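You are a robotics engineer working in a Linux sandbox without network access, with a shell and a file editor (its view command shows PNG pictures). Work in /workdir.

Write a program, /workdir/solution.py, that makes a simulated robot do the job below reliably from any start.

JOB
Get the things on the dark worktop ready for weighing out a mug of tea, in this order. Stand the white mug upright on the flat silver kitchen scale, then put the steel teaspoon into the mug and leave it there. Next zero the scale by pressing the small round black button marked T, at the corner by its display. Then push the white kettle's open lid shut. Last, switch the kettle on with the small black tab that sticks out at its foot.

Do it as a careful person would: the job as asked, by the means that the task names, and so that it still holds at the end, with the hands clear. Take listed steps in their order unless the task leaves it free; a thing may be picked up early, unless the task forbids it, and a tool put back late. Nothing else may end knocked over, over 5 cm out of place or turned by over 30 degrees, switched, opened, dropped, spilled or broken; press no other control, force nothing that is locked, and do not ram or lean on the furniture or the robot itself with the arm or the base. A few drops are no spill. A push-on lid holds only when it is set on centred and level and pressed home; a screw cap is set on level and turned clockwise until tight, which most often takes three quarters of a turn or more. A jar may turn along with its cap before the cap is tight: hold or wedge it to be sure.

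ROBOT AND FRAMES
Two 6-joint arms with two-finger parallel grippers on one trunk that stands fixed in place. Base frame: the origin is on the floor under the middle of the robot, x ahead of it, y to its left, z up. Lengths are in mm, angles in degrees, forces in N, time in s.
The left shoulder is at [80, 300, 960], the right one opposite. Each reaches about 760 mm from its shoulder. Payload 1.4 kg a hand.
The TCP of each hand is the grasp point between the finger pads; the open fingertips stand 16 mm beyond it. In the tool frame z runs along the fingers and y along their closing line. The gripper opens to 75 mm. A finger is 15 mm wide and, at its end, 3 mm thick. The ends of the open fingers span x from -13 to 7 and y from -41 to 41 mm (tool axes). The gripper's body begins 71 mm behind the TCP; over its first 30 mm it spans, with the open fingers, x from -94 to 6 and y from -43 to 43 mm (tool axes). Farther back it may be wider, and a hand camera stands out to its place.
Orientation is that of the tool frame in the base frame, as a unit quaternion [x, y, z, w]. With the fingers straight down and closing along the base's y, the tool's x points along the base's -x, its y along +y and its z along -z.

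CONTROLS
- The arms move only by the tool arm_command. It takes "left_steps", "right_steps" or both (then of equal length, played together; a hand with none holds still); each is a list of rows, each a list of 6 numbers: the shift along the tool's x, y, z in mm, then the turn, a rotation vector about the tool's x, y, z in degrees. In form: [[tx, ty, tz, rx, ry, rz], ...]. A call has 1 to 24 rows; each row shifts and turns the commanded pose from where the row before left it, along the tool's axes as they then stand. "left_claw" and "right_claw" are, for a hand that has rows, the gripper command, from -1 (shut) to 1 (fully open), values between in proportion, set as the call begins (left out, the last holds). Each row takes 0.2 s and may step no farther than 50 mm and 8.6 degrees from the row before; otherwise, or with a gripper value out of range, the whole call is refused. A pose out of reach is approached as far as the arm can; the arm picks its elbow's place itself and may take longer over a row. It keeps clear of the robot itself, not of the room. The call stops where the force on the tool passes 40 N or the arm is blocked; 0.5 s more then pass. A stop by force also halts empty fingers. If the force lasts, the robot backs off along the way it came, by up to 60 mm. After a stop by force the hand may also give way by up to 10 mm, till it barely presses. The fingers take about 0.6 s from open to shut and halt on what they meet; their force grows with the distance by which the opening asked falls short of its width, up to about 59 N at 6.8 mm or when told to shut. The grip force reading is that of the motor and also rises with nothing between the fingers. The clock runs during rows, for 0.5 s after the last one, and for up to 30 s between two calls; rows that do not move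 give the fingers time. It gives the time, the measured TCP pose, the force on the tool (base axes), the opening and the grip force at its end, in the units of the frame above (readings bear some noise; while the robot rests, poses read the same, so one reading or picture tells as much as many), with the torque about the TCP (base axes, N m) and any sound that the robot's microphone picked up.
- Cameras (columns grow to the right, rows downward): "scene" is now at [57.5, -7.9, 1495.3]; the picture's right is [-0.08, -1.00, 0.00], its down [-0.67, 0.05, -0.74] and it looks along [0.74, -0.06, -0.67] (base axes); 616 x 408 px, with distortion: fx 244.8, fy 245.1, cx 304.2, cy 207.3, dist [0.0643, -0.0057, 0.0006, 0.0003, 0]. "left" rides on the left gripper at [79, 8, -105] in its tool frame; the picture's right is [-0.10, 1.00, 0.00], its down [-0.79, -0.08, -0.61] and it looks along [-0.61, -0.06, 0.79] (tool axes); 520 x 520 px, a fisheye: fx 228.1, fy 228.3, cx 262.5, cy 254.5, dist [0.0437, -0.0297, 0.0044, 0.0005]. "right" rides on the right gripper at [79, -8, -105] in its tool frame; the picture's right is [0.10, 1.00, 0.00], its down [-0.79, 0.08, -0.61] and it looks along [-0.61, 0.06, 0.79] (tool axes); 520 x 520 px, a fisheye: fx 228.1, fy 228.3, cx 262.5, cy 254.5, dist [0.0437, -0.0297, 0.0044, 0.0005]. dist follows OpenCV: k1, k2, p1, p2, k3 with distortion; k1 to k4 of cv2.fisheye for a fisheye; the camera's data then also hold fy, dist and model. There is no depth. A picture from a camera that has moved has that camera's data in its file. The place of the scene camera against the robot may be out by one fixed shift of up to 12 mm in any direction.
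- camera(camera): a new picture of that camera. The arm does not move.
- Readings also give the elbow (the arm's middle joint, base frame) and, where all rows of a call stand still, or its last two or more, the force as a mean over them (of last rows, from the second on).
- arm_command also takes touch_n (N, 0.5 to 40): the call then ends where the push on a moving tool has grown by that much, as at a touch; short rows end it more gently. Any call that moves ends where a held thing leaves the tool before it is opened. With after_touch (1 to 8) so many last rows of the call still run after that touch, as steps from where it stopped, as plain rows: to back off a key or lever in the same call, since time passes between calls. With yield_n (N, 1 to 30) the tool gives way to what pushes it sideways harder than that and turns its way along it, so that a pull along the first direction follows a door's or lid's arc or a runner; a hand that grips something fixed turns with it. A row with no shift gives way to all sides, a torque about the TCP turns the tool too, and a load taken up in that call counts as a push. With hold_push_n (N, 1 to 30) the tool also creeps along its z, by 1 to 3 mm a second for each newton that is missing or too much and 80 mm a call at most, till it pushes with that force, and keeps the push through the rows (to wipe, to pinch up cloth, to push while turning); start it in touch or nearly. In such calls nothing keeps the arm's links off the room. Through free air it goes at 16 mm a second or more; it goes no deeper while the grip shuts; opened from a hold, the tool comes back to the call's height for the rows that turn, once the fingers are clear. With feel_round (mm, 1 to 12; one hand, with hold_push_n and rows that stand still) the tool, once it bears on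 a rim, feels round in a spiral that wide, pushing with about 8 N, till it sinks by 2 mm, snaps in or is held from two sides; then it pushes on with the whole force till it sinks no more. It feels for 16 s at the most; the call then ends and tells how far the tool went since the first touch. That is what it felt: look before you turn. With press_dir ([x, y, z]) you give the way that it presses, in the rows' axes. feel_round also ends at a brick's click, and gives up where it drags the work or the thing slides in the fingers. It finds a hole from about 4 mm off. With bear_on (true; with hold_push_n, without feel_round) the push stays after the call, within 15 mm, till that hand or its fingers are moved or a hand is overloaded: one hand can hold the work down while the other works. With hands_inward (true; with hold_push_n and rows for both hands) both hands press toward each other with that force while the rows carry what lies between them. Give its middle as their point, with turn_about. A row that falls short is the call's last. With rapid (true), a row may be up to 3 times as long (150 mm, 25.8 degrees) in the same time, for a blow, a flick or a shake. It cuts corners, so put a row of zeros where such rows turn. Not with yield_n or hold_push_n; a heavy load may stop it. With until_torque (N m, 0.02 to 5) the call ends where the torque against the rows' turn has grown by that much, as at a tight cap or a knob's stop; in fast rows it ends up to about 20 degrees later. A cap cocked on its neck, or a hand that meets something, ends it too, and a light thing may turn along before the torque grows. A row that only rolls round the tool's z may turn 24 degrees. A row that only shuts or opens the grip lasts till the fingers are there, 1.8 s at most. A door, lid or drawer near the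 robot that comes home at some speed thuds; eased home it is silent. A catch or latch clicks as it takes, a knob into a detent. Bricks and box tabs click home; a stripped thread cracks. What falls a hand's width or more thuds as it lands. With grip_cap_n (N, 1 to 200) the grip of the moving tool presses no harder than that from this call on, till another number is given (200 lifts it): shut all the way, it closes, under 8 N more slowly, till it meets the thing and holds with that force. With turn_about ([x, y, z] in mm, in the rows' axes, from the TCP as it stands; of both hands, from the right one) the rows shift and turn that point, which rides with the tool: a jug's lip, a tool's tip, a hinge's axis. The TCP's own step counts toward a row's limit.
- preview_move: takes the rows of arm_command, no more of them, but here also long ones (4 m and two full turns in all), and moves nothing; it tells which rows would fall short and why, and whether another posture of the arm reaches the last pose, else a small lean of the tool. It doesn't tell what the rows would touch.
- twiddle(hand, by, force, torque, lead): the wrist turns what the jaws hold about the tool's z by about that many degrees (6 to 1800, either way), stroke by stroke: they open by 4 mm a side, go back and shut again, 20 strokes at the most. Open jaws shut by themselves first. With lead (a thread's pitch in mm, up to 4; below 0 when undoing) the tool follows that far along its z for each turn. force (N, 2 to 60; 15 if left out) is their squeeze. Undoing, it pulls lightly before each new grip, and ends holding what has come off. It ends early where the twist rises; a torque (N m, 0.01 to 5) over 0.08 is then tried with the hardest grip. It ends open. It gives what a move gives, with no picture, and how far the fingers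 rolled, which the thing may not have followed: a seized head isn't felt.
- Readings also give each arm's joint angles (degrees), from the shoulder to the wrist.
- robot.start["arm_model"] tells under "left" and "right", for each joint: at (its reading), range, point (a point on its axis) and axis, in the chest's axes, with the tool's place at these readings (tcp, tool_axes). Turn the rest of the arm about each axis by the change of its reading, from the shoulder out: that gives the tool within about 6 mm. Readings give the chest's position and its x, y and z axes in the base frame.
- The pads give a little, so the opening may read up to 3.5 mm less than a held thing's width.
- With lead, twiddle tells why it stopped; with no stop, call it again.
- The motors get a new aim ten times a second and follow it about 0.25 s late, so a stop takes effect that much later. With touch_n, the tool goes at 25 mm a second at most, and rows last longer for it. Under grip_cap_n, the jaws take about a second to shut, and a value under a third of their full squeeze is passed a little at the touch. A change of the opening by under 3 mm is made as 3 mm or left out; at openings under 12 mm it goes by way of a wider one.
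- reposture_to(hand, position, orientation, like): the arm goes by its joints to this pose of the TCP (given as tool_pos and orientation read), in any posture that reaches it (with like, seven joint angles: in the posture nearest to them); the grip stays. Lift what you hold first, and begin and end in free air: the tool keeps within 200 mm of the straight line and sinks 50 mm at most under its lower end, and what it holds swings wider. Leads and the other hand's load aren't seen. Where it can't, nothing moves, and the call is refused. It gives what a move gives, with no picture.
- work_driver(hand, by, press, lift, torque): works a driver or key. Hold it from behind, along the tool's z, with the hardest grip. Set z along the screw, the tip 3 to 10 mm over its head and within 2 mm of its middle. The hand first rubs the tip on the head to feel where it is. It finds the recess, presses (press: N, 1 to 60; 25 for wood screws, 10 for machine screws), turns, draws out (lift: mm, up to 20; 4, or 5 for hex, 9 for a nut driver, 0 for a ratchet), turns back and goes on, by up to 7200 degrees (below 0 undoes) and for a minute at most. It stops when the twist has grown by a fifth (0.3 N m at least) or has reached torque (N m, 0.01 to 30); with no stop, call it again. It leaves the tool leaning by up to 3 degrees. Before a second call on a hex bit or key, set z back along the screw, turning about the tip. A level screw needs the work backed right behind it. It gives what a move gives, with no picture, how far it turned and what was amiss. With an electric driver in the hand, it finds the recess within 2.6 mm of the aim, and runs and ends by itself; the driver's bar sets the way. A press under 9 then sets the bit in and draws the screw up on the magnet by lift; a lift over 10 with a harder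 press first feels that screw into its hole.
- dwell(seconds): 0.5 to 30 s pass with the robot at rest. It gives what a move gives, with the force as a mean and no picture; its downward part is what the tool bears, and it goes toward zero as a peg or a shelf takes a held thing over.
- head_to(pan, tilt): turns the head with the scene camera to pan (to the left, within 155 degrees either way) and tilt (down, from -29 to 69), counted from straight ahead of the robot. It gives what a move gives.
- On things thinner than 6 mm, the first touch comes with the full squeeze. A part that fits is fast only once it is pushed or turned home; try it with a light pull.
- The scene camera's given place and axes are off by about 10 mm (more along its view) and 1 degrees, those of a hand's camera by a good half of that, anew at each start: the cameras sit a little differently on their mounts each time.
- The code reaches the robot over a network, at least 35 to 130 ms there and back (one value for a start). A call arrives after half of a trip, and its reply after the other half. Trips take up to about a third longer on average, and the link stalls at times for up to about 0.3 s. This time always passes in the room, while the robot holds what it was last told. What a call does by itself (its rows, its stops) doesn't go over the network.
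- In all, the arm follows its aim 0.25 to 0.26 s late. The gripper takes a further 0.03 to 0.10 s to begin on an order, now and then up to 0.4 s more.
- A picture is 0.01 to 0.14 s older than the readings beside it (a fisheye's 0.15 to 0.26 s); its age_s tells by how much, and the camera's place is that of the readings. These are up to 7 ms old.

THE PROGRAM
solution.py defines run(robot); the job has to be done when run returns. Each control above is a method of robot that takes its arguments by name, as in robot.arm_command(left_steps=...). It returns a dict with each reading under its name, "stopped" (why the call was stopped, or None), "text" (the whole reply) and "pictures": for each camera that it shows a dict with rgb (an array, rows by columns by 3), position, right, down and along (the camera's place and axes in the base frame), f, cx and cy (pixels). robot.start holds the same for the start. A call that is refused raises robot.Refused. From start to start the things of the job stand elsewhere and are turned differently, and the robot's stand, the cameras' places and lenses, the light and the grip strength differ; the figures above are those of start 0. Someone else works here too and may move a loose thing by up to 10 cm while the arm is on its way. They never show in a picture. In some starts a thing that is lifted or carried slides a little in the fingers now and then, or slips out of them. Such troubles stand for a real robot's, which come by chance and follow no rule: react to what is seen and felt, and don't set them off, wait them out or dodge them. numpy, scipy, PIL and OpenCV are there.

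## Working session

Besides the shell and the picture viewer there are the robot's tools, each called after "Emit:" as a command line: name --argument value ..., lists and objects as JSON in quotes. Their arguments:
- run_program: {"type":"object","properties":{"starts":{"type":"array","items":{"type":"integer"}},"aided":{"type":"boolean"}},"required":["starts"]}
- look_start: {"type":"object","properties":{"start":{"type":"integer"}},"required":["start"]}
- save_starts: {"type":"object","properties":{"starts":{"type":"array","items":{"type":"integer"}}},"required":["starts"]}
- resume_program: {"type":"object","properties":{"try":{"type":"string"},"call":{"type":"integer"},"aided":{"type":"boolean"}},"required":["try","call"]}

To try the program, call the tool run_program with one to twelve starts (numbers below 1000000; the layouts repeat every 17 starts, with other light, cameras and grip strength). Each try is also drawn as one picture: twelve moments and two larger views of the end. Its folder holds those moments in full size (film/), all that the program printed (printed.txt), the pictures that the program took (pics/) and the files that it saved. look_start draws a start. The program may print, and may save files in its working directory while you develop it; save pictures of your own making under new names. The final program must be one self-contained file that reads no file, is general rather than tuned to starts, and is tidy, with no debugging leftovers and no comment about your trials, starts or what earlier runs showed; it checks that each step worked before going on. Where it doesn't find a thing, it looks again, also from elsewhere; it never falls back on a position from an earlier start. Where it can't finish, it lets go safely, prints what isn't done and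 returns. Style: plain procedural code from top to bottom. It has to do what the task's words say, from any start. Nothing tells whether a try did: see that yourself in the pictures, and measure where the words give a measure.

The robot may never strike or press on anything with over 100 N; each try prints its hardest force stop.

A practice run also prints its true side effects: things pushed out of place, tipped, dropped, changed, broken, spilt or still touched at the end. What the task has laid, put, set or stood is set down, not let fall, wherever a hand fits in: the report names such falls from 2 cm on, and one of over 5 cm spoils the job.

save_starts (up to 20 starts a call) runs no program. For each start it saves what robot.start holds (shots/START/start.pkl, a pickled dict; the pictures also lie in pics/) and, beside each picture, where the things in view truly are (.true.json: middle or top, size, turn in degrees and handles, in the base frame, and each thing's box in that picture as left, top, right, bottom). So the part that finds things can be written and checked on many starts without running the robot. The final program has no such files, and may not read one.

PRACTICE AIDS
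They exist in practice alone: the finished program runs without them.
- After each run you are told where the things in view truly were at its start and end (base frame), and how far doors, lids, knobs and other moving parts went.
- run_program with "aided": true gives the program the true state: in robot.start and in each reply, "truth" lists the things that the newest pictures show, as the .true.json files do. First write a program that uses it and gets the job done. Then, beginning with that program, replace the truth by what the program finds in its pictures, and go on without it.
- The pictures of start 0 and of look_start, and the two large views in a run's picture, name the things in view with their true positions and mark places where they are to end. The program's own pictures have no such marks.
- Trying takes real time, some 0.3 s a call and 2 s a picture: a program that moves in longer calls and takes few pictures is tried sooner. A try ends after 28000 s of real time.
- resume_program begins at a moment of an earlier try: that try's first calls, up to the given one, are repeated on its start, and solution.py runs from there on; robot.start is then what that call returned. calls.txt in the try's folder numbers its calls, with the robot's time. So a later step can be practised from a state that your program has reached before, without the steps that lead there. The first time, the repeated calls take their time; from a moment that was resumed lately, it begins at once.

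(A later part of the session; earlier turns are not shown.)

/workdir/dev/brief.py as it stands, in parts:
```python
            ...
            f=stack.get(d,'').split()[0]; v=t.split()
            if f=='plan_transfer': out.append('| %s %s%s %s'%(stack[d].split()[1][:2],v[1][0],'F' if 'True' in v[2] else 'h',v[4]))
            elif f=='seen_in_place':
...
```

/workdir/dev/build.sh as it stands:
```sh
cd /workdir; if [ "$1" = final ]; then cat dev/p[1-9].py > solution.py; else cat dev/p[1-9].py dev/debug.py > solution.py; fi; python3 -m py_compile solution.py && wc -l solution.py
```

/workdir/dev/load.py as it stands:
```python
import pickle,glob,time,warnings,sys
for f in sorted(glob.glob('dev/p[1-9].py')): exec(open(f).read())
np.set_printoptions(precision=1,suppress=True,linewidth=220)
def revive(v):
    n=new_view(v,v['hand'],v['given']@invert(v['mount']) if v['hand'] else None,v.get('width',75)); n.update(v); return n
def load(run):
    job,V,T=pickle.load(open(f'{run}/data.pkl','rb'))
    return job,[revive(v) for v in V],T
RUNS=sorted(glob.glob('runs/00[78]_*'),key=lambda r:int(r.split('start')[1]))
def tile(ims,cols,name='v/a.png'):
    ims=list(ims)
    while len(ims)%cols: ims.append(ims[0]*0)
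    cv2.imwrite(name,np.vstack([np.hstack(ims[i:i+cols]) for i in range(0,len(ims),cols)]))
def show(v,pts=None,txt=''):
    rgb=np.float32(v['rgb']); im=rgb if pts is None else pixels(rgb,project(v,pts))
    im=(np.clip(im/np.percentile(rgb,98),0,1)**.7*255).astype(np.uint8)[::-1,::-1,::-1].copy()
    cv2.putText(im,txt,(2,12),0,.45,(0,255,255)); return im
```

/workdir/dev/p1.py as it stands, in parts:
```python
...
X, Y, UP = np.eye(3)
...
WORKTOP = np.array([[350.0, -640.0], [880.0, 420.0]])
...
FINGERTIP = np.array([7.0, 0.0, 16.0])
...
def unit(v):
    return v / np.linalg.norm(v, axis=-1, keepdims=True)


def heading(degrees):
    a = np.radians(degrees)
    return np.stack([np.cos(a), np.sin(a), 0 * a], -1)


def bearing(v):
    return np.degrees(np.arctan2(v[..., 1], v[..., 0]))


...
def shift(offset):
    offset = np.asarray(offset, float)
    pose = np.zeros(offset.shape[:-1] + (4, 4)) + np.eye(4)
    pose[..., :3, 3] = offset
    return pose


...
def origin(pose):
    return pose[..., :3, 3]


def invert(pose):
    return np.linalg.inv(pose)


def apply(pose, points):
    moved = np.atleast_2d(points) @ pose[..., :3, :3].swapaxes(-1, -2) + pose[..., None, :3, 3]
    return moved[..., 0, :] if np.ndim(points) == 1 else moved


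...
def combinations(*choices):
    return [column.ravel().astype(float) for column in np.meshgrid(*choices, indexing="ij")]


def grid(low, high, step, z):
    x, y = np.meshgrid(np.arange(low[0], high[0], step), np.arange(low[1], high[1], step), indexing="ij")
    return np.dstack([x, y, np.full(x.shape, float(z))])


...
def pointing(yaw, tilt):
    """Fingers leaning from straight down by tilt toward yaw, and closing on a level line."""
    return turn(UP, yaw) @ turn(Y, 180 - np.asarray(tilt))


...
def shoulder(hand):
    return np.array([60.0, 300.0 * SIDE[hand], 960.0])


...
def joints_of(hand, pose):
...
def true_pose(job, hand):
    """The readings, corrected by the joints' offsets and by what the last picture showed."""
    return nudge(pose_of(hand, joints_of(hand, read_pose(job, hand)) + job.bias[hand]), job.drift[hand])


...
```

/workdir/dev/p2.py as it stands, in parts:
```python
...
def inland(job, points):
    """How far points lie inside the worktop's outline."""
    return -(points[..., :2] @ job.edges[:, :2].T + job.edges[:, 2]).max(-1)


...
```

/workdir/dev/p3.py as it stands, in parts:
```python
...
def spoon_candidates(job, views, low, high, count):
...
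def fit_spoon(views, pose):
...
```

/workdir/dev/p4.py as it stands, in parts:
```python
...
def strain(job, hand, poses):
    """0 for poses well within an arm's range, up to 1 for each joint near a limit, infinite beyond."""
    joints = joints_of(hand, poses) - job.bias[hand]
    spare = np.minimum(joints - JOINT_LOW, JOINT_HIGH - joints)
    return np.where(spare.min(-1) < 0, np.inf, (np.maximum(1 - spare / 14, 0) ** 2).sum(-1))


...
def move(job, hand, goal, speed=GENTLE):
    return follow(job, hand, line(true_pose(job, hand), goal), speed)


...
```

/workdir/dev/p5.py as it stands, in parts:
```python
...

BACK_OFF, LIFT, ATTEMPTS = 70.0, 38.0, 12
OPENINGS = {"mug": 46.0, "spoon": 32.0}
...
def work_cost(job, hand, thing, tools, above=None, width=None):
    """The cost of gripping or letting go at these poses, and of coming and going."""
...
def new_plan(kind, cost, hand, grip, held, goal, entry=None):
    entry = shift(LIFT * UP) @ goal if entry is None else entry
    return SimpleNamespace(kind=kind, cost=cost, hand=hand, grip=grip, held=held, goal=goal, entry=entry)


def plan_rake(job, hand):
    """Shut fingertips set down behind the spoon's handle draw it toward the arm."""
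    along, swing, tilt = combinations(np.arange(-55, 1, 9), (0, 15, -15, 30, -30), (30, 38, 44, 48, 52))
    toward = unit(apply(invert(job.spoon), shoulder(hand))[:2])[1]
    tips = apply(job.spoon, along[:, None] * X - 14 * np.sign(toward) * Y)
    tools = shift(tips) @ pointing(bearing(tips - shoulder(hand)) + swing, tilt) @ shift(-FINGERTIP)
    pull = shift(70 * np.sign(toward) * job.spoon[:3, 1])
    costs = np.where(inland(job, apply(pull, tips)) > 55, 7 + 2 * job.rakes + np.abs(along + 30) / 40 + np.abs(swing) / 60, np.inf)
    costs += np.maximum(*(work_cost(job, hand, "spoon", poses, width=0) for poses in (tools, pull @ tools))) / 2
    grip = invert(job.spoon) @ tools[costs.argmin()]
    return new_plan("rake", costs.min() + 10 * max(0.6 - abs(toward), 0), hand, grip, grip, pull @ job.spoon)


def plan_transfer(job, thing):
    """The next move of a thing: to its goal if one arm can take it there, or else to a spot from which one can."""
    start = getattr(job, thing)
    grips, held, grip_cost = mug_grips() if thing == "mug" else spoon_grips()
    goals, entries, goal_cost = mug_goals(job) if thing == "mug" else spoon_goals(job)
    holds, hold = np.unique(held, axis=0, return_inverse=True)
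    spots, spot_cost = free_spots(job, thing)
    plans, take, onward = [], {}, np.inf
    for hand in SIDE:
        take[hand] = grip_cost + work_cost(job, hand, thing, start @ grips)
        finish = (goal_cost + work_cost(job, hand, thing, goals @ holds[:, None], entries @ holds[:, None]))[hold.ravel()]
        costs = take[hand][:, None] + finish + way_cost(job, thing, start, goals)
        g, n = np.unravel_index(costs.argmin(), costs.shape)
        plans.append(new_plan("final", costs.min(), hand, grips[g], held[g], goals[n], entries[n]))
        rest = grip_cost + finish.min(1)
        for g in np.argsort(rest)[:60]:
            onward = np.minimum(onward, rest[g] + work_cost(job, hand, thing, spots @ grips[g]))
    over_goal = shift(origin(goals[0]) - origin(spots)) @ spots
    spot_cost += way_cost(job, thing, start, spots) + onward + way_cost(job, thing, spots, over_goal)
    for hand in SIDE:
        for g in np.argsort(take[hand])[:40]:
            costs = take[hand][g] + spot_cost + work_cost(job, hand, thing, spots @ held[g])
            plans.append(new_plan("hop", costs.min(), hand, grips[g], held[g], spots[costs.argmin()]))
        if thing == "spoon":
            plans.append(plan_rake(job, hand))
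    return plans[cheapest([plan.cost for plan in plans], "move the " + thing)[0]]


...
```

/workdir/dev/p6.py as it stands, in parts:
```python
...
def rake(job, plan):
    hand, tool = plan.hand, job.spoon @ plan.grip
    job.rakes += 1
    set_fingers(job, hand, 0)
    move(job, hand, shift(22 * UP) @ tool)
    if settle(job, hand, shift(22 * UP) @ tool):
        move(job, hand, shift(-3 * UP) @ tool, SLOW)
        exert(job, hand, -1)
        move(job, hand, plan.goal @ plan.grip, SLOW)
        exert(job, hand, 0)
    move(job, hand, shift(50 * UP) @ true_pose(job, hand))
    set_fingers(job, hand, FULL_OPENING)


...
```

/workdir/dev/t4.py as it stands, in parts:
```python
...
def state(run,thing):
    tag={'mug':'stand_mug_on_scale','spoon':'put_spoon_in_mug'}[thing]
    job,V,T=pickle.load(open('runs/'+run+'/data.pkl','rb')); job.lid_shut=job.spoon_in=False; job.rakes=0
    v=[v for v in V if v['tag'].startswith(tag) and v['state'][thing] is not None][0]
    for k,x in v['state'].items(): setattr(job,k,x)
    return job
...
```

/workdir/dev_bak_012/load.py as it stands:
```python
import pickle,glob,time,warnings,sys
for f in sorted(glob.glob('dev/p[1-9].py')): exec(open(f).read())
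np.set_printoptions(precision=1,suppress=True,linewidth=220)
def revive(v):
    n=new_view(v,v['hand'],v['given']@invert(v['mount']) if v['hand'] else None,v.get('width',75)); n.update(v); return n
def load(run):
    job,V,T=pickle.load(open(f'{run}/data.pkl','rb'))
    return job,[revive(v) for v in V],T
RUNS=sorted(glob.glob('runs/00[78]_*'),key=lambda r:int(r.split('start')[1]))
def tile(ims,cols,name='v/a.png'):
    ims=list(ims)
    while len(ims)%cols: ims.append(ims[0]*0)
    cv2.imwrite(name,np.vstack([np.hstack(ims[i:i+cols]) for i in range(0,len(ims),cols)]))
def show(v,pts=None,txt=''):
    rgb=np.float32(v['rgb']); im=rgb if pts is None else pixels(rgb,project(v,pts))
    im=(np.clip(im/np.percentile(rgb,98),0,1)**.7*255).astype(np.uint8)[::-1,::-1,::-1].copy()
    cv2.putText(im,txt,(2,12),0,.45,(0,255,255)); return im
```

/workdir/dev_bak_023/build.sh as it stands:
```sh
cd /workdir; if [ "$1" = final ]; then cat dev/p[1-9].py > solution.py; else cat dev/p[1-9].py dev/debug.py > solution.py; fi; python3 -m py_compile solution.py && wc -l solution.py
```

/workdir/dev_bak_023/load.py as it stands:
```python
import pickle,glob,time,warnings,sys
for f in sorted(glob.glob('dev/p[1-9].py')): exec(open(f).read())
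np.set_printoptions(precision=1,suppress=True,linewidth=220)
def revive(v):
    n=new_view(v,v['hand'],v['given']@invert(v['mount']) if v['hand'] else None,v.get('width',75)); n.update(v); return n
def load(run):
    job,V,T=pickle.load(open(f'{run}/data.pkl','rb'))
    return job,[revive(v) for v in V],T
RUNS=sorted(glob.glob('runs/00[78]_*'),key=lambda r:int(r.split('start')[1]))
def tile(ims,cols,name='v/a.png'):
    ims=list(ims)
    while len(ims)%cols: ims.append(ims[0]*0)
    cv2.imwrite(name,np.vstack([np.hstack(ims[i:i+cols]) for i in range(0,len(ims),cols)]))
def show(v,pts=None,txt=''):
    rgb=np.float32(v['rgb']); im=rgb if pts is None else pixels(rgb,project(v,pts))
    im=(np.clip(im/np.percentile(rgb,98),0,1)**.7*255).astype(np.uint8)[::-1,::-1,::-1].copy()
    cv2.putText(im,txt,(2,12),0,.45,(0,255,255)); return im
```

```bash
cd /workdir && sed -i "s/'F' if 'True' in v\[2\] else 'h'/{'final=final':'F','final=True':'F','final=rake':'RAKE'}.get(v[2],'h')/" dev/brief.py && cat > dev/t2.py <<'EOF'
exec(open('dev/t4.py').read().split("CASES")[0])
s=pickle.load(open(glob.glob('shots/*/start.pkl')[0],'rb'))
print([(j['range']) for j in s['arm_model']['right']['joints']] if 'joints' in s['arm_model']['right'] else s['arm_model']['right'])
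for run in ('023_start72','024_start72','024_start89','023_start75'):
    job=state(run,'spoon'); print(run,job.bias['right'],job.bias['left'],job.top)
    for tilt in (45,50,53):
      for z in (0,22,38):
        d=np.arange(600,720.); p=shift(shoulder('right')*[1,1,0]+d[:,None]*heading(22)+(job.top+z)*UP)@pointing(22,tilt)@shift(-FINGERTIP)
        ok=np.isfinite(strain(job,'right',p)); print('  ',tilt,z,d[ok].max() if ok.any() else None,joints_of('right',p[ok][-1])-job.bias['right'] if ok.any() else '',end='')
      print()
EOF
python3 dev/t2.py
```

```text
{'at': [-43.43, 27.2, 0.0, 91.81, 60.06, 90.59, -43.25], 'range': [[-148.0, 173.0], [-88.0, 118.0], [0.0, 0.0], [2.0, 175.0], [-88.0, 88.0], [2.0, 178.0], [-118.0, 118.0]], 'point': [[60.0, -300.0, -40.9], [74.5, -313.7, 0.0], [74.5, -313.7, 0.0], [162.2, -396.7, 234.8], [338.9, -564.0, 168.4], [368.5, -592.0, 95.1], [339.9, -565.5, 59.2]], 'axis': [[0.0, 0.0, 1.0], [0.6874, 0.7263, 0.0], [0.0, 0.0, 0.0], [0.6874, 0.7263, 0.0], [0.6874, 0.7263, 0.0], [-0.7262, 0.6873, -0.0162], [0.0047, -0.0186, -0.9998]], 'slides': [False, False, False, False, False, False, False], 'tcp': [296.5, -567.8, -72.0], 'tool_axes': [[-1.0, 0.0031, -0.0047], [0.0032, 0.9998, -0.0185], [0.0047, -0.0186, -0.9998]]}
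023_start72 [-0.7 -0.1 -0.7  0.   0.7 -2.3] [-0.6 -0.6 -0.1 -2.   0.8 -3.1] 912.6164605842828
   45 0 639.0 [22.7 57.9 39.9 37.9 -0.7  2.3]   45 22 630.0 [22.7 55.  40.4 40.3 -0.7  2.3]   45 38 624.0 [22.7 53.4 39.6 42.7 -0.7  2.3]
   50 0 662.0 [22.7 59.5 40.  31.3 -0.7  2.3]   50 22 654.0 [22.7 56.8 40.2 33.8 -0.7  2.3]   50 38 648.0 [22.7 55.  39.8 35.9 -0.7  2.3]
   53 0 675.0 [22.7 60.5 40.2 27.1 -0.7  2.3]   53 22 668.0 [22.7 58.  39.9 29.9 -0.7  2.3]   53 38 662.0 [22.7 56.  39.9 31.8 -0.7  2.3]
024_start72 [-0.8 -0.2 -0.7  0.2  0.7 -2.3] [-0.7 -0.6 -0.1 -2.   0.8 -3. ] 912.4332341268732
   45 0 639.0 [22.8 58.  40.1 37.7 -0.7  2.3]   45 22 631.0 [22.8 55.5 39.6 40.6 -0.7  2.3]   45 38 624.0 [22.8 53.5 39.7 42.5 -0.7  2.3]
   50 0 662.0 [22.8 59.6 40.1 31.1 -0.7  2.3]   50 22 654.0 [22.8 56.8 40.3 33.6 -0.7  2.3]   50 38 648.0 [22.8 55.  39.9 35.7 -0.7  2.3]
   53 0 675.0 [22.8 60.5 40.3 26.9 -0.7  2.3]   53 22 668.0 [22.8 58.  40.  29.7 -0.7  2.3]   53 38 662.0 [22.8 56.1 40.  31.6 -0.7  2.3]
024_start89 [-0.9  0.4 -1.1  0.5  0.9 -2.6] [-0.8 -0.5  0.2 -2.3  0.8 -2.7] 911.2775739225846
   45 0 640.0 [22.9 57.8 39.9 37.5 -0.9  2.6]   45 22 632.0 [22.9 55.3 39.5 40.4 -0.9  2.6]   45 38 625.0 [22.9 53.3 39.7 42.3 -0.9  2.6]
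   50 0 663.0 [22.9 59.4 39.9 30.9 -0.9  2.6]   50 22 655.0 [22.9 56.6 40.2 33.4 -0.9  2.6]   50 38 649.0 [22.9 54.8 39.9 35.5 -0.9  2.6]
   53 0 676.0 [22.9 60.4 40.1 26.8 -0.9  2.6]   53 22 669.0 [22.9 57.9 39.9 29.5 -0.9  2.6]   53 38 663.0 [22.9 55.9 39.9 31.5 -0.9  2.6]
023_start75 [ 0.   0.6  0.2  0.8 -4.4 -2.2] [-0.7  0.3  0.3 -2.7  0.1  0.2] 902.1079069891003
   45 0 642.0 [22.  58.1 39.7 35.6  4.4  2.2]   45 22 634.0 [22.  55.4 39.8 38.2  4.4  2.2]   45 38 627.0 [22.  53.2 40.2 40.   4.4  2.2]
   50 0 664.0 [22.  59.4 40.4 28.6  4.4  2.2]   50 22 657.0 [22.  56.9 40.1 31.4  4.4  2.2]   50 38 651.0 [22.  54.9 40.1 33.3  4.4  2.2]
   53 0 677.0 [22.  60.4 40.4 24.6  4.4  2.2]   53 22 671.0 [22.  58.2 39.7 27.5  4.4  2.2]   53 38 665.0 [22.  56.1 40.  29.3  4.4  2.2]
```

```bash
cd /workdir && python3 - <<'EOF'
p=open('dev/p5.py').read()
old=p[p.index('def plan_rake'):p.index('def plan_transfer')]
new='''def plan_rake(job, hand):
    """Shut fingertips, set down behind the spoon's handle, draw it toward the arm."""
    along, behind, swing, tilt = combinations(np.arange(-60, 1, 6), (14, 9, 4), (0, 15, -15, 30, -30), (30, 38, 44, 49, 53))
    toward = unit(apply(invert(job.spoon), shoulder(hand))[:2])[1]
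    tips = apply(job.spoon, along[:, None] * X - np.sign(toward) * behind[:, None] * Y)
    tools = shift(tips) @ pointing(bearing(tips - shoulder(hand)) + swing, tilt) @ shift(-FINGERTIP)
    pull = shift(70 * np.sign(toward) * job.spoon[:3, 1])
    costs = np.abs(along + 30) / 40 + (14 - behind) / 8 + np.abs(swing) / 60 + 10 * max(0.6 - abs(toward), 0)
    costs += sum(work_cost(job, hand, "spoon", poses, shift(HOVER * UP) @ poses, 0) for poses in (tools, pull @ tools)) / 3
    costs[inland(job, apply(pull, tips)) < 55] = np.inf
    grip = invert(job.spoon) @ tools[costs.argmin()]
    return new_plan("rake", 7 + job.rakes + costs.min(), hand, grip, grip, pull @ job.spoon)


'''
p=p.replace(old,new).replace("BACK_OFF, LIFT, ATTEMPTS = 70.0, 38.0, 12","BACK_OFF, LIFT, HOVER, ATTEMPTS = 70.0, 38.0, 16.0, 12")
open('dev/p5.py','w').write(p)
p=open('dev/p6.py').read()
p=p.replace("shift(22 * UP) @ tool","shift(HOVER * UP) @ tool").replace("move(job, hand, shift(50 * UP) @ true_pose(job, hand))","move(job, hand, shift(35 * UP) @ true_pose(job, hand) @ shift(-30 * UP))")
open('dev/p6.py','w').write(p)
EOF
python3 dev/t4.py | grep -v reach | grep -A1 spoon
```

```text
023_start68 spoon 635 -162 -111 kettle [777. -87.] -89 scale [647. 221.]
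    PLAN right rake 7.9 [ 570. -137.  911.] grip [-6. 14.  0.] 1.3s
023_start72 spoon 666 17 110 kettle [ 765. -110.] -91 scale [645. 202.]
    STUCK
023_start72 spoon 541 246 94 kettle [ 765. -110.] -91 scale [645. 202.]
    PLAN left final 5.1 [ 653.  180. 1020.] grip [-21.   8.   1.] 1.4s
023_start72 spoon 540 249 98 kettle [ 765. -110.] -91 scale [645. 202.]
    PLAN left final 5.1 [ 653.  180. 1020.] grip [-21.   8.   1.] 1.5s
023_start74 spoon 647 75 -7 kettle [ 766. -111.] -92 scale [645. 204.]
    PLAN right rake 10.1 [638.   6. 910.] grip [-48.   4.   0.] 1.0s
023_start72 spoon 673 -1 82 kettle [ 765. -110.] -91 scale [645. 202.]
    PLAN right rake 9.4 [604.   9. 913.] grip [-48.  -9.  -0.] 1.0s
023_start72 spoon 646 -52 89 kettle [ 765. -110.] -91 scale [645. 202.]
    PLAN right rake 7.4 [576. -51. 913.] grip [-30. -14.   0.] 1.1s
023_start75 spoon 603 3 101 kettle [ 772. -119.] -92 scale [651. 201.]
    PLAN right rake 7.1 [534. -10. 902.] grip [-30. -14.   0.] 1.0s
023_start75 spoon 681 -50 77 kettle [ 772. -119.] -92 scale [651. 201.]
    PLAN right rake 9.9 [613. -34. 902.] grip [-18.  -4.   0.] 0.8s
023_start75 spoon 665 -10 96 kettle [ 772. -119.] -92 scale [651. 201.]
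    PLAN right rake 8.4 [595. -17. 902.] grip [-30.  -9.   0.] 0.8s
023_start75 spoon 550 189 95 kettle [ 772. -119.] -92 scale [651. 201.]
    PLAN left hop 15.1 [565.   0. 902.] grip [6. 7. 5.] 1.0s
```

```bash
cd /workdir && sed -i 's/combinations(np.arange(-60, 1, 6), (14, 9, 4)/combinations(np.arange(-60, 50, 6), (14, 9, 4)/' dev/p5.py && python3 dev/t4.py | grep -v reach | grep -A1 spoon | grep -v kettle; sh dev/build.sh
```

```text
    PLAN right rake 7.9 [ 570. -137.  911.] grip [-6. 14.  0.] 0.9s
    PLAN left rake 9.0 [600.  -7. 913.] grip [ 18. -14.  -0.] 0.9s
    PLAN left final 5.1 [ 653.  180. 1020.] grip [-21.   8.   1.] 0.9s
    PLAN left final 5.1 [ 653.  180. 1020.] grip [-21.   8.   1.] 0.7s
    PLAN right rake 10.1 [638.   6. 910.] grip [-48.   4.   0.] 0.8s
    PLAN right rake 9.4 [604.   9. 913.] grip [-48.  -9.  -0.] 0.8s
    PLAN right rake 7.4 [576. -51. 913.] grip [-30. -14.   0.] 0.9s
    PLAN right rake 7.1 [534. -10. 902.] grip [-30. -14.   0.] 0.9s
    PLAN right rake 9.9 [613. -34. 902.] grip [-18.  -4.   0.] 0.7s
    PLAN right rake 8.4 [595. -17. 902.] grip [-30.  -9.   0.] 0.7s
    PLAN left hop 15.1 [565.   0. 902.] grip [6. 7. 5.] 1.0s
1429 solution.py
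```

Emit:
run_program --starts '[72,89,92,106]'

```text
start 72: the program ran to its end; ended at 553 s after 281 calls; force stops 0; side effects: none; picture: runs/025_start72/film.png
truly, at the start (base frame, mm): mug middle [554.0, -186.0, 957.0], turned -5.0 degrees; kitchen scale pan top [637.0, 192.0, 928.0], turned 180.0 degrees; teaspoon middle [640.0, -45.0, 917.0], turned 90.0 degrees; kitchen scale tare button middle [582.0, 296.0, 929.0], slid to -0.0 (shut 0.0, open 2.0); kettle lid middle [763.0, -155.0, 1182.0], turned to 82.0 degrees (shut 0.0, open 82.0); kettle switch middle [665.0, -157.0, 948.0], turned to 0.0 degrees (shut 0.0, open 14.0); kitchen scale middle [637.0, 210.0, 919.0], turned 180.0 degrees; kitchen timer middle [750.0, -330.0, 927.0], turned -90.0 degrees; dial middle [750.0, -330.0, 958.0], turned to 0.0 degrees (shut 0.0, open 355.0); top sink counter drawer middle [719.0, -89.0, 787.0], slid to 0.0 (shut 0.0, open 475.0); kettle base middle [762.0, -102.0, 921.0], turned -90.0 degrees; kettle middle [762.0, -133.0, 1024.0], turned -90.0 degrees
truly, at the end (base frame, mm): mug middle [652.0, 195.0, 975.0], turned 49.0 degrees; kitchen scale pan top [638.0, 192.0, 928.0], turned 180.0 degrees; teaspoon middle [567.0, -194.0, 918.0], turned 11.0 degrees; tea mug top [641.0, 182.0, 935.0], turned 49.0 degrees; kitchen scale tare button middle [583.0, 296.0, 929.0], slid to -0.0 (shut 0.0, open 2.0); kettle lid middle [763.0, -155.0, 1182.0], turned to 82.0 degrees (shut 0.0, open 82.0); kettle switch middle [665.0, -157.0, 948.0], turned to 0.0 degrees (shut 0.0, open 14.0)
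truly, parts that move: kitchen scale tare button slides from 0 (shut) to 2 (open) mm: -0 at the start, -0 to -0 on the way, -0 at the end; kettle lid turns from 0 (shut) to 82 (open) degrees: 82 at the start, 82 to 82 on the way, 82 at the end; kettle switch turns from 0 (shut) to 14 (open) degrees: 0 at the start, 0 to 0 on the way, 0 at the end; dial turns from 0 (shut) to 355 (open) degrees: 0 at the start, 0 to 0 on the way, 0 at the end; top sink counter drawer slides from 0 (shut) to 475 (open) mm: 0 at the start, 0 to 0 on the way, 0 at the end; second sink counter drawer slides from 0 (shut) to 475 (open) mm: 0 at the start, 0 to 0 on the way, 0 at the end
Stopped: the spoon was not found. Not done: put the spoon into the mug, zero the scale, shut the kettle's lid, switch the kettle on.

start 89: the program ran to its end; ended at 534 s after 260 calls; force stops 0; side effects: none; picture: runs/025_start89/film.png
truly, at the start (base frame, mm): mug middle [554.0, -186.0, 957.0], turned -5.0 degrees; kitchen scale pan top [637.0, 192.0, 928.0], turned 180.0 degrees; teaspoon middle [640.0, -45.0, 917.0], turned 90.0 degrees; kitchen scale tare button middle [582.0, 296.0, 929.0], slid to -0.0 (shut 0.0, open 2.0); kettle lid middle [763.0, -155.0, 1182.0], turned to 82.0 degrees (shut 0.0, open 82.0); kettle switch middle [665.0, -157.0, 948.0], turned to 0.0 degrees (shut 0.0, open 14.0); kitchen scale middle [637.0, 210.0, 919.0], turned 180.0 degrees; kitchen timer middle [750.0, -330.0, 927.0], turned -90.0 degrees; dial middle [750.0, -330.0, 958.0], turned to 0.0 degrees (shut 0.0, open 355.0); top sink counter drawer middle [719.0, -89.0, 787.0], slid to 0.0 (shut 0.0, open 475.0); kettle base middle [762.0, -102.0, 921.0], turned -90.0 degrees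; kettle middle [762.0, -133.0, 1024.0], turned -90.0 degrees
truly, at the end (base frame, mm): mug middle [662.0, 188.0, 975.0], turned -17.0 degrees; kitchen scale pan top [638.0, 192.0, 928.0], turned 180.0 degrees; teaspoon middle [665.0, 185.0, 999.0], turned -174.0 degrees; tea mug top [645.0, 193.0, 935.0], turned -17.0 degrees; kitchen scale tare button middle [583.0, 296.0, 929.0], slid to -0.0 (shut 0.0, open 2.0); kettle lid middle [763.0, -105.0, 1125.0], turned to -0.0 degrees (shut 0.0, open 82.0); kettle switch middle [667.0, -157.0, 939.0], turned to 14.0 degrees (shut 0.0, open 14.0)
truly, parts that move: kitchen scale tare button slides from 0 (shut) to 2 (open) mm: -0 at the start, -0 to 2 on the way, -0 at the end; kettle lid turns from 0 (shut) to 82 (open) degrees: 82 at the start, -0 to 82 on the way, -0 at the end; kettle switch turns from 0 (shut) to 14 (open) degrees: 0 at the start, 0 to 14 on the way, 14 at the end; dial turns from 0 (shut) to 355 (open) degrees: 0 at the start, 0 to 0 on the way, 0 at the end; top sink counter drawer slides from 0 (shut) to 475 (open) mm: 0 at the start, 0 to 0 on the way, 0 at the end; second sink counter drawer slides from 0 (shut) to 475 (open) mm: 0 at the start, 0 to 0 on the way, 0 at the end

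start 92: the program ran to its end; ended at 446 s after 219 calls; force stops 0; side effects: none; picture: runs/025_start92/film.png
truly, at the start (base frame, mm): mug middle [575.0, -159.0, 957.0], turned 68.0 degrees; kitchen scale pan top [637.0, 192.0, 928.0], turned 180.0 degrees; teaspoon middle [592.0, 14.0, 917.0], turned 103.0 degrees; tea mug top [568.0, -176.0, 917.0], turned 68.0 degrees; kitchen scale tare button middle [582.0, 296.0, 929.0], slid to -0.0 (shut 0.0, open 2.0); kettle lid middle [763.0, -155.0, 1182.0], turned to 82.0 degrees (shut 0.0, open 82.0); kettle switch middle [665.0, -157.0, 948.0], turned to 0.0 degrees (shut 0.0, open 14.0); kitchen scale middle [637.0, 210.0, 919.0], turned 180.0 degrees; kitchen timer middle [750.0, -330.0, 927.0], turned -90.0 degrees; dial middle [750.0, -330.0, 958.0], turned to 0.0 degrees (shut 0.0, open 355.0); top sink counter drawer middle [719.0, -89.0, 787.0], slid to 0.0 (shut 0.0, open 475.0); kettle base middle [762.0, -102.0, 921.0], turned -90.0 degrees; kettle middle [762.0, -133.0, 1024.0], turned -90.0 degrees
truly, at the end (base frame, mm): mug middle [669.0, 194.0, 975.0], turned 20.0 degrees; kitchen scale pan top [638.0, 192.0, 928.0], turned -180.0 degrees; teaspoon middle [643.0, 183.0, 994.0], turned 23.0 degrees; tea mug top [653.0, 188.0, 935.0], turned 20.0 degrees; kitchen scale tare button middle [583.0, 296.0, 929.0], slid to -0.0 (shut 0.0, open 2.0); kettle lid middle [763.0, -105.0, 1125.0], turned to -0.0 degrees (shut 0.0, open 82.0); kettle switch middle [667.0, -157.0, 939.0], turned to 14.0 degrees (shut 0.0, open 14.0)
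truly, parts that move: kitchen scale tare button slides from 0 (shut) to 2 (open) mm: -0 at the start, -0 to 1.9 on the way, -0 at the end; kettle lid turns from 0 (shut) to 82 (open) degrees: 82 at the start, -0 to 82 on the way, -0 at the end; kettle switch turns from 0 (shut) to 14 (open) degrees: 0 at the start, 0 to 14 on the way, 14 at the end; dial turns from 0 (shut) to 355 (open) degrees: 0 at the start, 0 to 0 on the way, 0 at the end; top sink counter drawer slides from 0 (shut) to 475 (open) mm: 0 at the start, 0 to 0 on the way, 0 at the end; second sink counter drawer slides from 0 (shut) to 475 (open) mm: 0 at the start, 0 to 0 on the way, 0 at the end

start 106: the program ran to its end; ended at 611 s after 307 calls; force stops 0; side effects: none; picture: runs/025_start106/film.png
truly, at the start (base frame, mm): mug middle [554.0, -186.0, 957.0], turned -5.0 degrees; kitchen scale pan top [637.0, 192.0, 928.0], turned 180.0 degrees; teaspoon middle [640.0, -45.0, 917.0], turned 90.0 degrees; kitchen scale tare button middle [582.0, 296.0, 929.0], slid to -0.0 (shut 0.0, open 2.0); kettle lid middle [763.0, -155.0, 1182.0], turned to 82.0 degrees (shut 0.0, open 82.0); kettle switch middle [665.0, -157.0, 948.0], turned to 0.0 degrees (shut 0.0, open 14.0); kitchen scale middle [637.0, 210.0, 919.0], turned 180.0 degrees; kitchen timer middle [750.0, -330.0, 927.0], turned -90.0 degrees; dial middle [750.0, -330.0, 958.0], turned to 0.0 degrees (shut 0.0, open 355.0); top sink counter drawer middle [719.0, -89.0, 787.0], slid to 0.0 (shut 0.0, open 475.0); kettle base middle [762.0, -102.0, 921.0], turned -90.0 degrees; kettle middle [762.0, -133.0, 1024.0], turned -90.0 degrees
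truly, at the end (base frame, mm): mug middle [655.0, 191.0, 975.0], turned 19.0 degrees; kitchen scale pan top [638.0, 192.0, 928.0], turned -180.0 degrees; teaspoon middle [627.0, 163.0, 999.0], turned 61.0 degrees; tea mug top [638.0, 185.0, 935.0], turned 19.0 degrees; kitchen scale tare button middle [583.0, 296.0, 929.0], slid to -0.0 (shut 0.0, open 2.0); kettle lid middle [763.0, -105.0, 1125.0], turned to -0.0 degrees (shut 0.0, open 82.0); kettle switch middle [667.0, -157.0, 939.0], turned to 14.0 degrees (shut 0.0, open 14.0)
truly, parts that move: kitchen scale tare button slides from 0 (shut) to 2 (open) mm: -0 at the start, -0 to 2 on the way, -0 at the end; kettle lid turns from 0 (shut) to 82 (open) degrees: 82 at the start, -0 to 82 on the way, -0 at the end; kettle switch turns from 0 (shut) to 14 (open) degrees: 0 at the start, 0 to 14 on the way, 14 at the end; dial turns from 0 (shut) to 355 (open) degrees: 0 at the start, 0 to 0 on the way, 0 at the end; top sink counter drawer slides from 0 (shut) to 475 (open) mm: 0 at the start, 0 to 0 on the way, 0 at the end; second sink counter drawer slides from 0 (shut) to 475 (open) mm: 0 at the start, 0 to 0 on the way, 0 at the end
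```

```bash
cd /workdir && python3 dev/brief.py 'runs/025_*' | cut -c1-220; for s in 72 89 92 106; do echo == $s; sed -n '/^put_spoon/,/^zero/p' runs/025_start$s/log.txt | grep -E '^  (=|plan_tr|search|rake|grasp|deliver)' | grep -v 'None (\|True (' | cut -c1-130; done; sed -n '/^  rake/,/^  =/p' runs/025_start72/log.txt | cut -c1-130
```

```text
025_start106 | mu rh 3.7 NOTSEEN | mu rh 4.1 | mu lF 0.7 | sp rRAKE 7.3 | sp rh 6.7 <#156 tip[590.9 -70.7 36.1] the held thing left the tool> GRASP-FAIL | sp rh 6.7 | sp rF 3.4 <#257 tip[585.8 292.2 17.7] heard: click> l
025_start72 | mu rh 3.8 <#37 tip[512.4 -166.0 112.6] the held thing left the tool> GRASP-FAIL | mu rh 3.8 | mu lF 1.2 <#95 tip[562.3 -91.7 123.8] the held thing left the tool> GRASP-FAIL | mu lF 1.3 | sp rRAKE 7.3 SURVEY
025_start89 | mu rh 3.7 | mu lF 0.6 | sp rRAKE 7.3 | sp rh 6.8 | sp lF 4.2 <#210 tip[589.5 287.9 17.9] heard: click> lid:T <#230 tip[738.8 -147.0 277.0] heard: click> lid:F <#253 tip[668.2 -166.9 29.6] heard: click> 
025_start92 | mu rh 4.2 | mu lF 1.1 | sp rRAKE 7.1 NOTSEEN | sp rF 6.3 <#169 tip[592.2 290.2 20.1] heard: click> lid:T <#189 tip[736.6 -150.5 277.7] heard: click> lid:F <#212 tip[666.7 -169.0 30.5] heard: click> 
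== 72
  search spoon near 644 -52 914
  = [645 -52 914 yaw 89] (2.3s)
  plan_transfer spoon[645 -52 914 yaw 89]
  = right final=rake cost 7.3 goal [575 -50 914 yaw 89] J[20 51 54 26 0 0] -> J[23 34 83 14 -2 2] (1.1s)
  = [645 -52 914 yaw 89] (0.0s)
  rake 
  search spoon near 610 -51 914
  = [603 -53 914 yaw 58] (8.0s)
  plan_transfer spoon[603 -53 914 yaw 58]
  = right final=hop cost 6.8 goal [565 -275 914 yaw -60] J[17 45 62 36 27 -31] -> J[16 41 64 61 -43 70] (1.2s)
  = [603 -53 914 yaw 58] (0.0s)
  grasp 
  deliver 
  search spoon near 579 -261 914
== 89
  search spoon near 646 -53 911
  = [646 -52 911 yaw 89] (2.1s)
  plan_transfer spoon[646 -52 911 yaw 89]
  = right final=rake cost 7.3 goal [576 -51 911 yaw 89] J[20 51 54 26 0 -0] -> J[23 34 83 13 -2 2] (1.0s)
  = [646 -52 911 yaw 89] (0.0s)
  rake 
  search spoon near 611 -52 911
  = [606 -55 911 yaw 56] (2.5s)
  plan_transfer spoon[606 -55 911 yaw 56]
  = right final=hop cost 6.8 goal [565 0 911 yaw 40] J[17 45 62 36 27 -30] -> J[28 35 79 21 8 -8] (1.1s)
  = [606 -55 911 yaw 56] (0.0s)
  grasp 
  deliver 
  search spoon near 564 0 911
  = [562 3 911 yaw 43] (2.5s)
  plan_transfer spoon[562 3 911 yaw 43]
  = left final=final cost 4.2 goal [659 177 1019 yaw 150] J[-40 47 58 50 9 96] -> J[-3 29 81 -1 -32 10] (1.2s)
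  = [562 3 911 yaw 43] (0.0s)
  grasp 
  deliver 
  search mug near 653 184 929
  = [653 184 929 yaw -12] (0.2s)
== 92
  search spoon near 599 6 901
  = [599 5 901 yaw 102] (1.9s)
  plan_transfer spoon[599 5 901 yaw 102]
  = right final=rake cost 7.1 goal [531 -9 901 yaw 102] J[27 48 63 20 0 -0] -> J[29 31 90 9 -2 1] (0.9s)
  search spoon near 599 5 901
  = [540 38 901 yaw 109] (2.0s)
  plan_transfer spoon[540 38 901 yaw 109]
  = right final=final cost 6.3 goal [655 172 1007 yaw 30] J[25 48 58 49 9 96] -> J[39 58 59 -35 -0 -3] (1.0s)
  = [540 38 901 yaw 109] (0.0s)
  grasp 
  deliver 
  search mug near 659 177 919
  = [665 180 919 yaw 18] (0.2s)
== 106
  search spoon near 647 -49 908
  = [647 -48 908 yaw 89] (1.8s)
  plan_transfer spoon[647 -48 908 yaw 89]
  = right final=rake cost 7.3 goal [577 -47 908 yaw 89] J[20 52 54 25 0 -0] -> J[23 35 83 13 -2 2] (0.8s)
  = [647 -48 908 yaw 89] (0.0s)
  rake 
  search spoon near 612 -48 908
  = [606 -50 908 yaw 57] (2.1s)
  plan_transfer spoon[606 -50 908 yaw 57]
  = right final=hop cost 6.7 goal [565 -275 908 yaw -60] J[18 45 62 35 26 -30] -> J[16 41 65 60 -43 70] (1.0s)
  = [606 -50 908 yaw 57] (0.0s)
  grasp 
  = False (0.1s)
  search spoon near 605 -50 908
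  = [594 -57 908 yaw 63] (2.6s)
  plan_transfer spoon[594 -57 908 yaw 63]
  = right final=hop cost 6.7 goal [565 -275 908 yaw -60] J[16 45 62 39 31 -37] -> J[16 41 65 60 -43 70] (1.7s)
  = [594 -57 908 yaw 63] (0.0s)
  grasp 
  deliver 
  search spoon near 568 -277 908
  = [560 -282 908 yaw -82] (2.2s)
  plan_transfer spoon[560 -282 908 yaw -82]
  = right final=final cost 3.4 goal [645 179 1016 yaw 60] J[10 41 62 65 -0 -88] -> J[36 60 57 -39 11 5] (0.9s)
  = [560 -282 908 yaw -82] (0.0s)
  grasp 
  deliver 
  search mug near 646 180 926
  = [646 179 926 yaw 21] (0.2s)
  rake 
    #163 t331 r W0 tip[609.1 -102.8 38.7] F1 lag[-3 2 4 0 -0 0] w0.0 g45   
    #164 t333 r  tip[659.2 -82.1 28.6] F-1 lag[-4 2 -8 0 1 -0] w0.0 g45    miss[1 -0 12]
    #165 t335 r  tip[658.7 -82.2 18.3] F0 lag[-5 3 -9 -0 1 0] w0.0 g45    miss[0 -0 0]
    #166 t337 r  tip[659.0 -81.7 1.0] F4 lag[-6 3 -13 -0 1 0] w0.0 g44    miss[1 0 4]
    #167 t339 r  tip[658.3 -81.1 0.1] F0 lag[-5 2 -12 -0 1 0] w0.0 g45    EXERT -1.0
    #168 t343 r  tip[602.3 -80.5 -0.0] F2 lag[-18 2 -11 -1 3 1] w0.0 g44    miss[14 -0 -0]
    #169 t345 r  tip[600.9 -80.5 0.3] F-0 lag[-17 2 -11 -1 3 1] w0.0 g45    EXERT 0.0
    #170 t347 r  tip[567.4 -89.4 37.1] F-0 lag[-6 3 5 0 0 0] w0.0 g44    miss[-11 -1 -16]
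    #171 t349 r W75 tip[566.2 -89.8 36.2] F-1 lag[-5 3 6 1 -0 0] w75.0 g0   
  = None (0.1s)
```

```bash
cd /workdir && sed -n '/^  rake/,$p' runs/025_start72/log.txt | sed -n '12,200p' | grep -v 'tip\[.* w7[45]' | cut -c1-150 | head -70; cat > dev/t2.py <<'EOF'
exec(open('dev/load.py').read())
job,V,T=load('runs/025_start72')
for i,v in enumerate(V):
    if v['tag'].startswith('put_spoon'): print(i,v['call'],v['tag'],v['hand'],end=' | ')
EOF
python3 dev/t2.py | head -c 100
```

```text
  search spoon near 610 -51 914
    #174 LOOK 30 right drift[-0.6 -2.2 -3.1 -1.0 0.0 -0.0]
    #177 LOOK 31 right drift[-0.3 -0.8 -1.6 0.0 0.3 0.2]
    #180 LOOK 32 right drift[-0.1 0.4 -5.0 -1.7 0.0 0.2]
    survey 
      #184 LOOK 33 None drift[]
      #187 LOOK 34 left drift[0.6 -0.3 -0.5 -0.1 -0.0 -0.0]
      #190 LOOK 35 left drift[0.1 -0.0 -0.2 -0.0 -0.1 0.0]
      #193 LOOK 36 left drift[-1.1 -0.0 -1.1 0.0 -0.1 0.1]
      #197 LOOK 37 right drift[-0.1 -0.5 0.9 0.3 -0.2 0.0]
      #200 LOOK 38 right drift[0.4 0.2 0.8 -0.2 0.1 0.1]
      #203 LOOK 39 right drift[0.3 0.5 -2.2 -0.8 -0.1 0.1]
  = [603 -53 914 yaw 58] (8.0s)
  plan_transfer spoon[603 -53 914 yaw 58]
  = right final=hop cost 6.8 goal [565 -275 914 yaw -60] J[17 45 62 36 27 -31] -> J[16 41 64 61 -43 70] (1.2s)
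  #207 LOOK 40 right drift[-0.5 -3.4 -0.8 -0.2 0.1 -0.0]
  seen_in_place 
  = [603 -53 914 yaw 58] (0.0s)
  grasp 
    #208 t418 r W32 tip[567.1 -124.8 54.1] F0 lag[-5 6 -5 -0 1 1] w31.9 g0   
    #209 t420 r  tip[563.5 -115.5 49.8] F2 lag[-5 4 -5 -0 1 0] w31.9 g0    miss[-0 1 -0]
    #210 t422 r  tip[586.2 -74.5 11.5] F-1 lag[-2 5 -4 -0 0 0] w31.9 g0    miss[-3 -1 -0]
    #211 t424 r  tip[591.2 -72.9 13.0] F-1 lag[-4 4 -6 -0 1 -0] w31.9 g0    miss[2 1 1]
    #212 t426 r  tip[591.8 -72.5 2.2] F4 lag[-6 3 -13 -1 1 -0] w31.9 g0    miss[2 1 7]
    #213 t428 r  tip[591.8 -72.7 1.8] F5 lag[-6 3 -12 -1 1 0] w31.9 g0    EXERT -1.0
    #214 t432 r W0 tip[591.9 -72.1 1.8] F3 lag[-6 3 -12 -1 1 0] w6.4 g19   
    #215 t434 r  tip[592.6 -71.3 2.1] F2 lag[-7 2 -12 -1 1 0] w6.4 g19    EXERT 0.2
    #216 t436 r  tip[587.2 -74.5 26.7] F-2 lag[-5 2 -1 -1 0 0] w6.4 g19    miss[-2 -1 -11]
    #217 t438 r  tip[590.1 -74.3 39.8] F2 lag[-6 3 -5 -1 1 0] w6.4 g20    miss[1 -0 3]
  = True (0.1s)
  deliver 
    #218 t443 r  tip[574.3 -183.4 61.5] F2 lag[-17 -64 -22 -1 -2 -81] w6.2 g19   
    #219 t447 r  tip[565.4 -231.8 61.5] F-2 lag[-9 -19 -22 -0 -0 -40] w6.2 g19   
    #220 t450 r  tip[561.2 -247.2 53.8] F0 lag[-0 -0 0 -0 0 0] w0.0 g45 stopped in row 9 (right hand): the held thing left the tool; the commanded pos
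    #222 LOOK 41 right drift[-1.8 -0.7 -1.2 -0.4 0.3 0.2]
  = None (0.8s)
  #223 t453 r  tip[559.9 -244.6 53.5] F1 lag[0 0 0 0 0 0] w0.0 g44    EXERT 0.0
  #224 t455 r W13 tip[560.0 -244.7 53.5] F0 lag[-0 0 0 -0 0 0] w14.0 g0   
  #225 t457 r W32 tip[560.0 -244.6 53.5] F0 lag[-0 0 0 0 -0 -0] w31.9 g0   
  #226 t460 r  tip[522.2 -213.6 103.6] F-2 lag[-1 1 9 0 -1 -0] w31.9 g0    miss[1 -1 -9]
  search spoon near 579 -261 914
    #230 LOOK 42 right drift[-1.3 1.2 -1.0 -0.1 0.2 0.4]
    #233 LOOK 43 right drift[-0.4 -0.9 0.4 0.5 0.0 0.2]
    #236 LOOK 44 right drift[-1.3 0.4 -1.3 -0.7 0.5 0.1]
    survey 
      #239 LOOK 45 None drift[]
      #242 LOOK 46 left drift[0.7 -0.2 -0.6 -0.0 -0.1 0.0]
      #245 LOOK 47 left drift[0.2 -0.2 -0.2 -0.0 -0.2 0.0]
      #248 LOOK 48 left drift[-0.9 -0.2 -0.8 0.2 -0.1 0.0]
      #252 LOOK 49 right drift[-0.3 -0.7 0.8 0.4 -0.2 0.1]
      #255 LOOK 50 right drift[0.5 0.1 0.7 -0.2 0.1 0.2]
      #258 LOOK 51 right drift[0.3 0.2 -2.2 -0.9 -0.1 0.1]
    survey 
      #261 LOOK 52 None drift[]
      #264 LOOK 53 left drift[0.8 0.2 0.3 -0.1 -0.2 -0.1]
      #267 LOOK 54 left drift[0.1 0.5 0.2 -0.0 -0.3 0.0]
      #270 LOOK 55 left drift[-1.5 0.5 -1.8 -0.1 -0.3 0.0]
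      #274 LOOK 56 right drift[-1.0 -1.0 0.1 0.7 -0.3 0.2]
      #277 LOOK 57 right drift[0.4 0.5 1.4 0.1 -0.0 0.1]
      #280 LOOK 58 right drift[0.8 1.3 -0.1 -0.6 -0.0 0.1]
26 152 put_spoon_in_mug/search right | 27 155 put_spoon_in_mug/search right | 28 159 put_spoon_in_mu
```

```bash
cd /workdir && cat > dev/t2.py <<'EOF'
exec(open('dev/load.py').read())
job,V,T=load('runs/025_start72')
job.spoon_in=False
ims=[]
for c,ns in (([603,-53],(30,31,32,39)),([572,-200],(42,43,44,50))):
    for n in ns:
        ims.append(show(V[n],grid(np.subtract(c,100),np.add(c,100),0.55,job.top+6),'%d'%n)[:360,:360])
tile(ims,4)
for ns,near in (((30,31,32),[610,-51]),((42,43,44),[579,-261]),(range(46,52),None),(range(53,59),None)):
    views=[V[n] for n in ns]; lo,hi=(np.subtract(near,150),np.add(near,150)) if near else WORKTOP
    found=sorted([(*fit_spoon(views,p),k) for k,p in enumerate(spoon_candidates(job,views,lo,hi,50))],key=lambda e:-e[0])[:4]
    print([('%.2f'%s,origin(p)[:2].round().tolist(),round(bearing(p[:3,0])),k) for s,p,k in found])
EOF
python3 dev/t2.py
```

```text
[('0.95', [603.0, -53.0], 57, 0), ('0.58', [683.0, 46.0], 155, 32), ('0.55', [550.0, 89.0], -94, 4), ('0.54', [550.0, 90.0], -93, 9)]
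[('0.75', [545.0, -204.0], -170, 9), ('0.71', [541.0, -204.0], -170, 0), ('0.68', [568.0, -202.0], 2, 13), ('0.68', [555.0, -202.0], -168, 8)]
[('0.88', [547.0, -204.0], -168, 14), ('0.87', [566.0, -197.0], 13, 47), ('0.82', [568.0, 406.0], -98, 0), ('0.72', [534.0, -203.0], -178, 9)]
[('0.84', [566.0, 401.0], -102, 0), ('0.73', [592.0, 362.0], -173, 23), ('0.69', [584.0, 370.0], 178, 25), ('0.66', [541.0, -203.0], -172, 45)]
```

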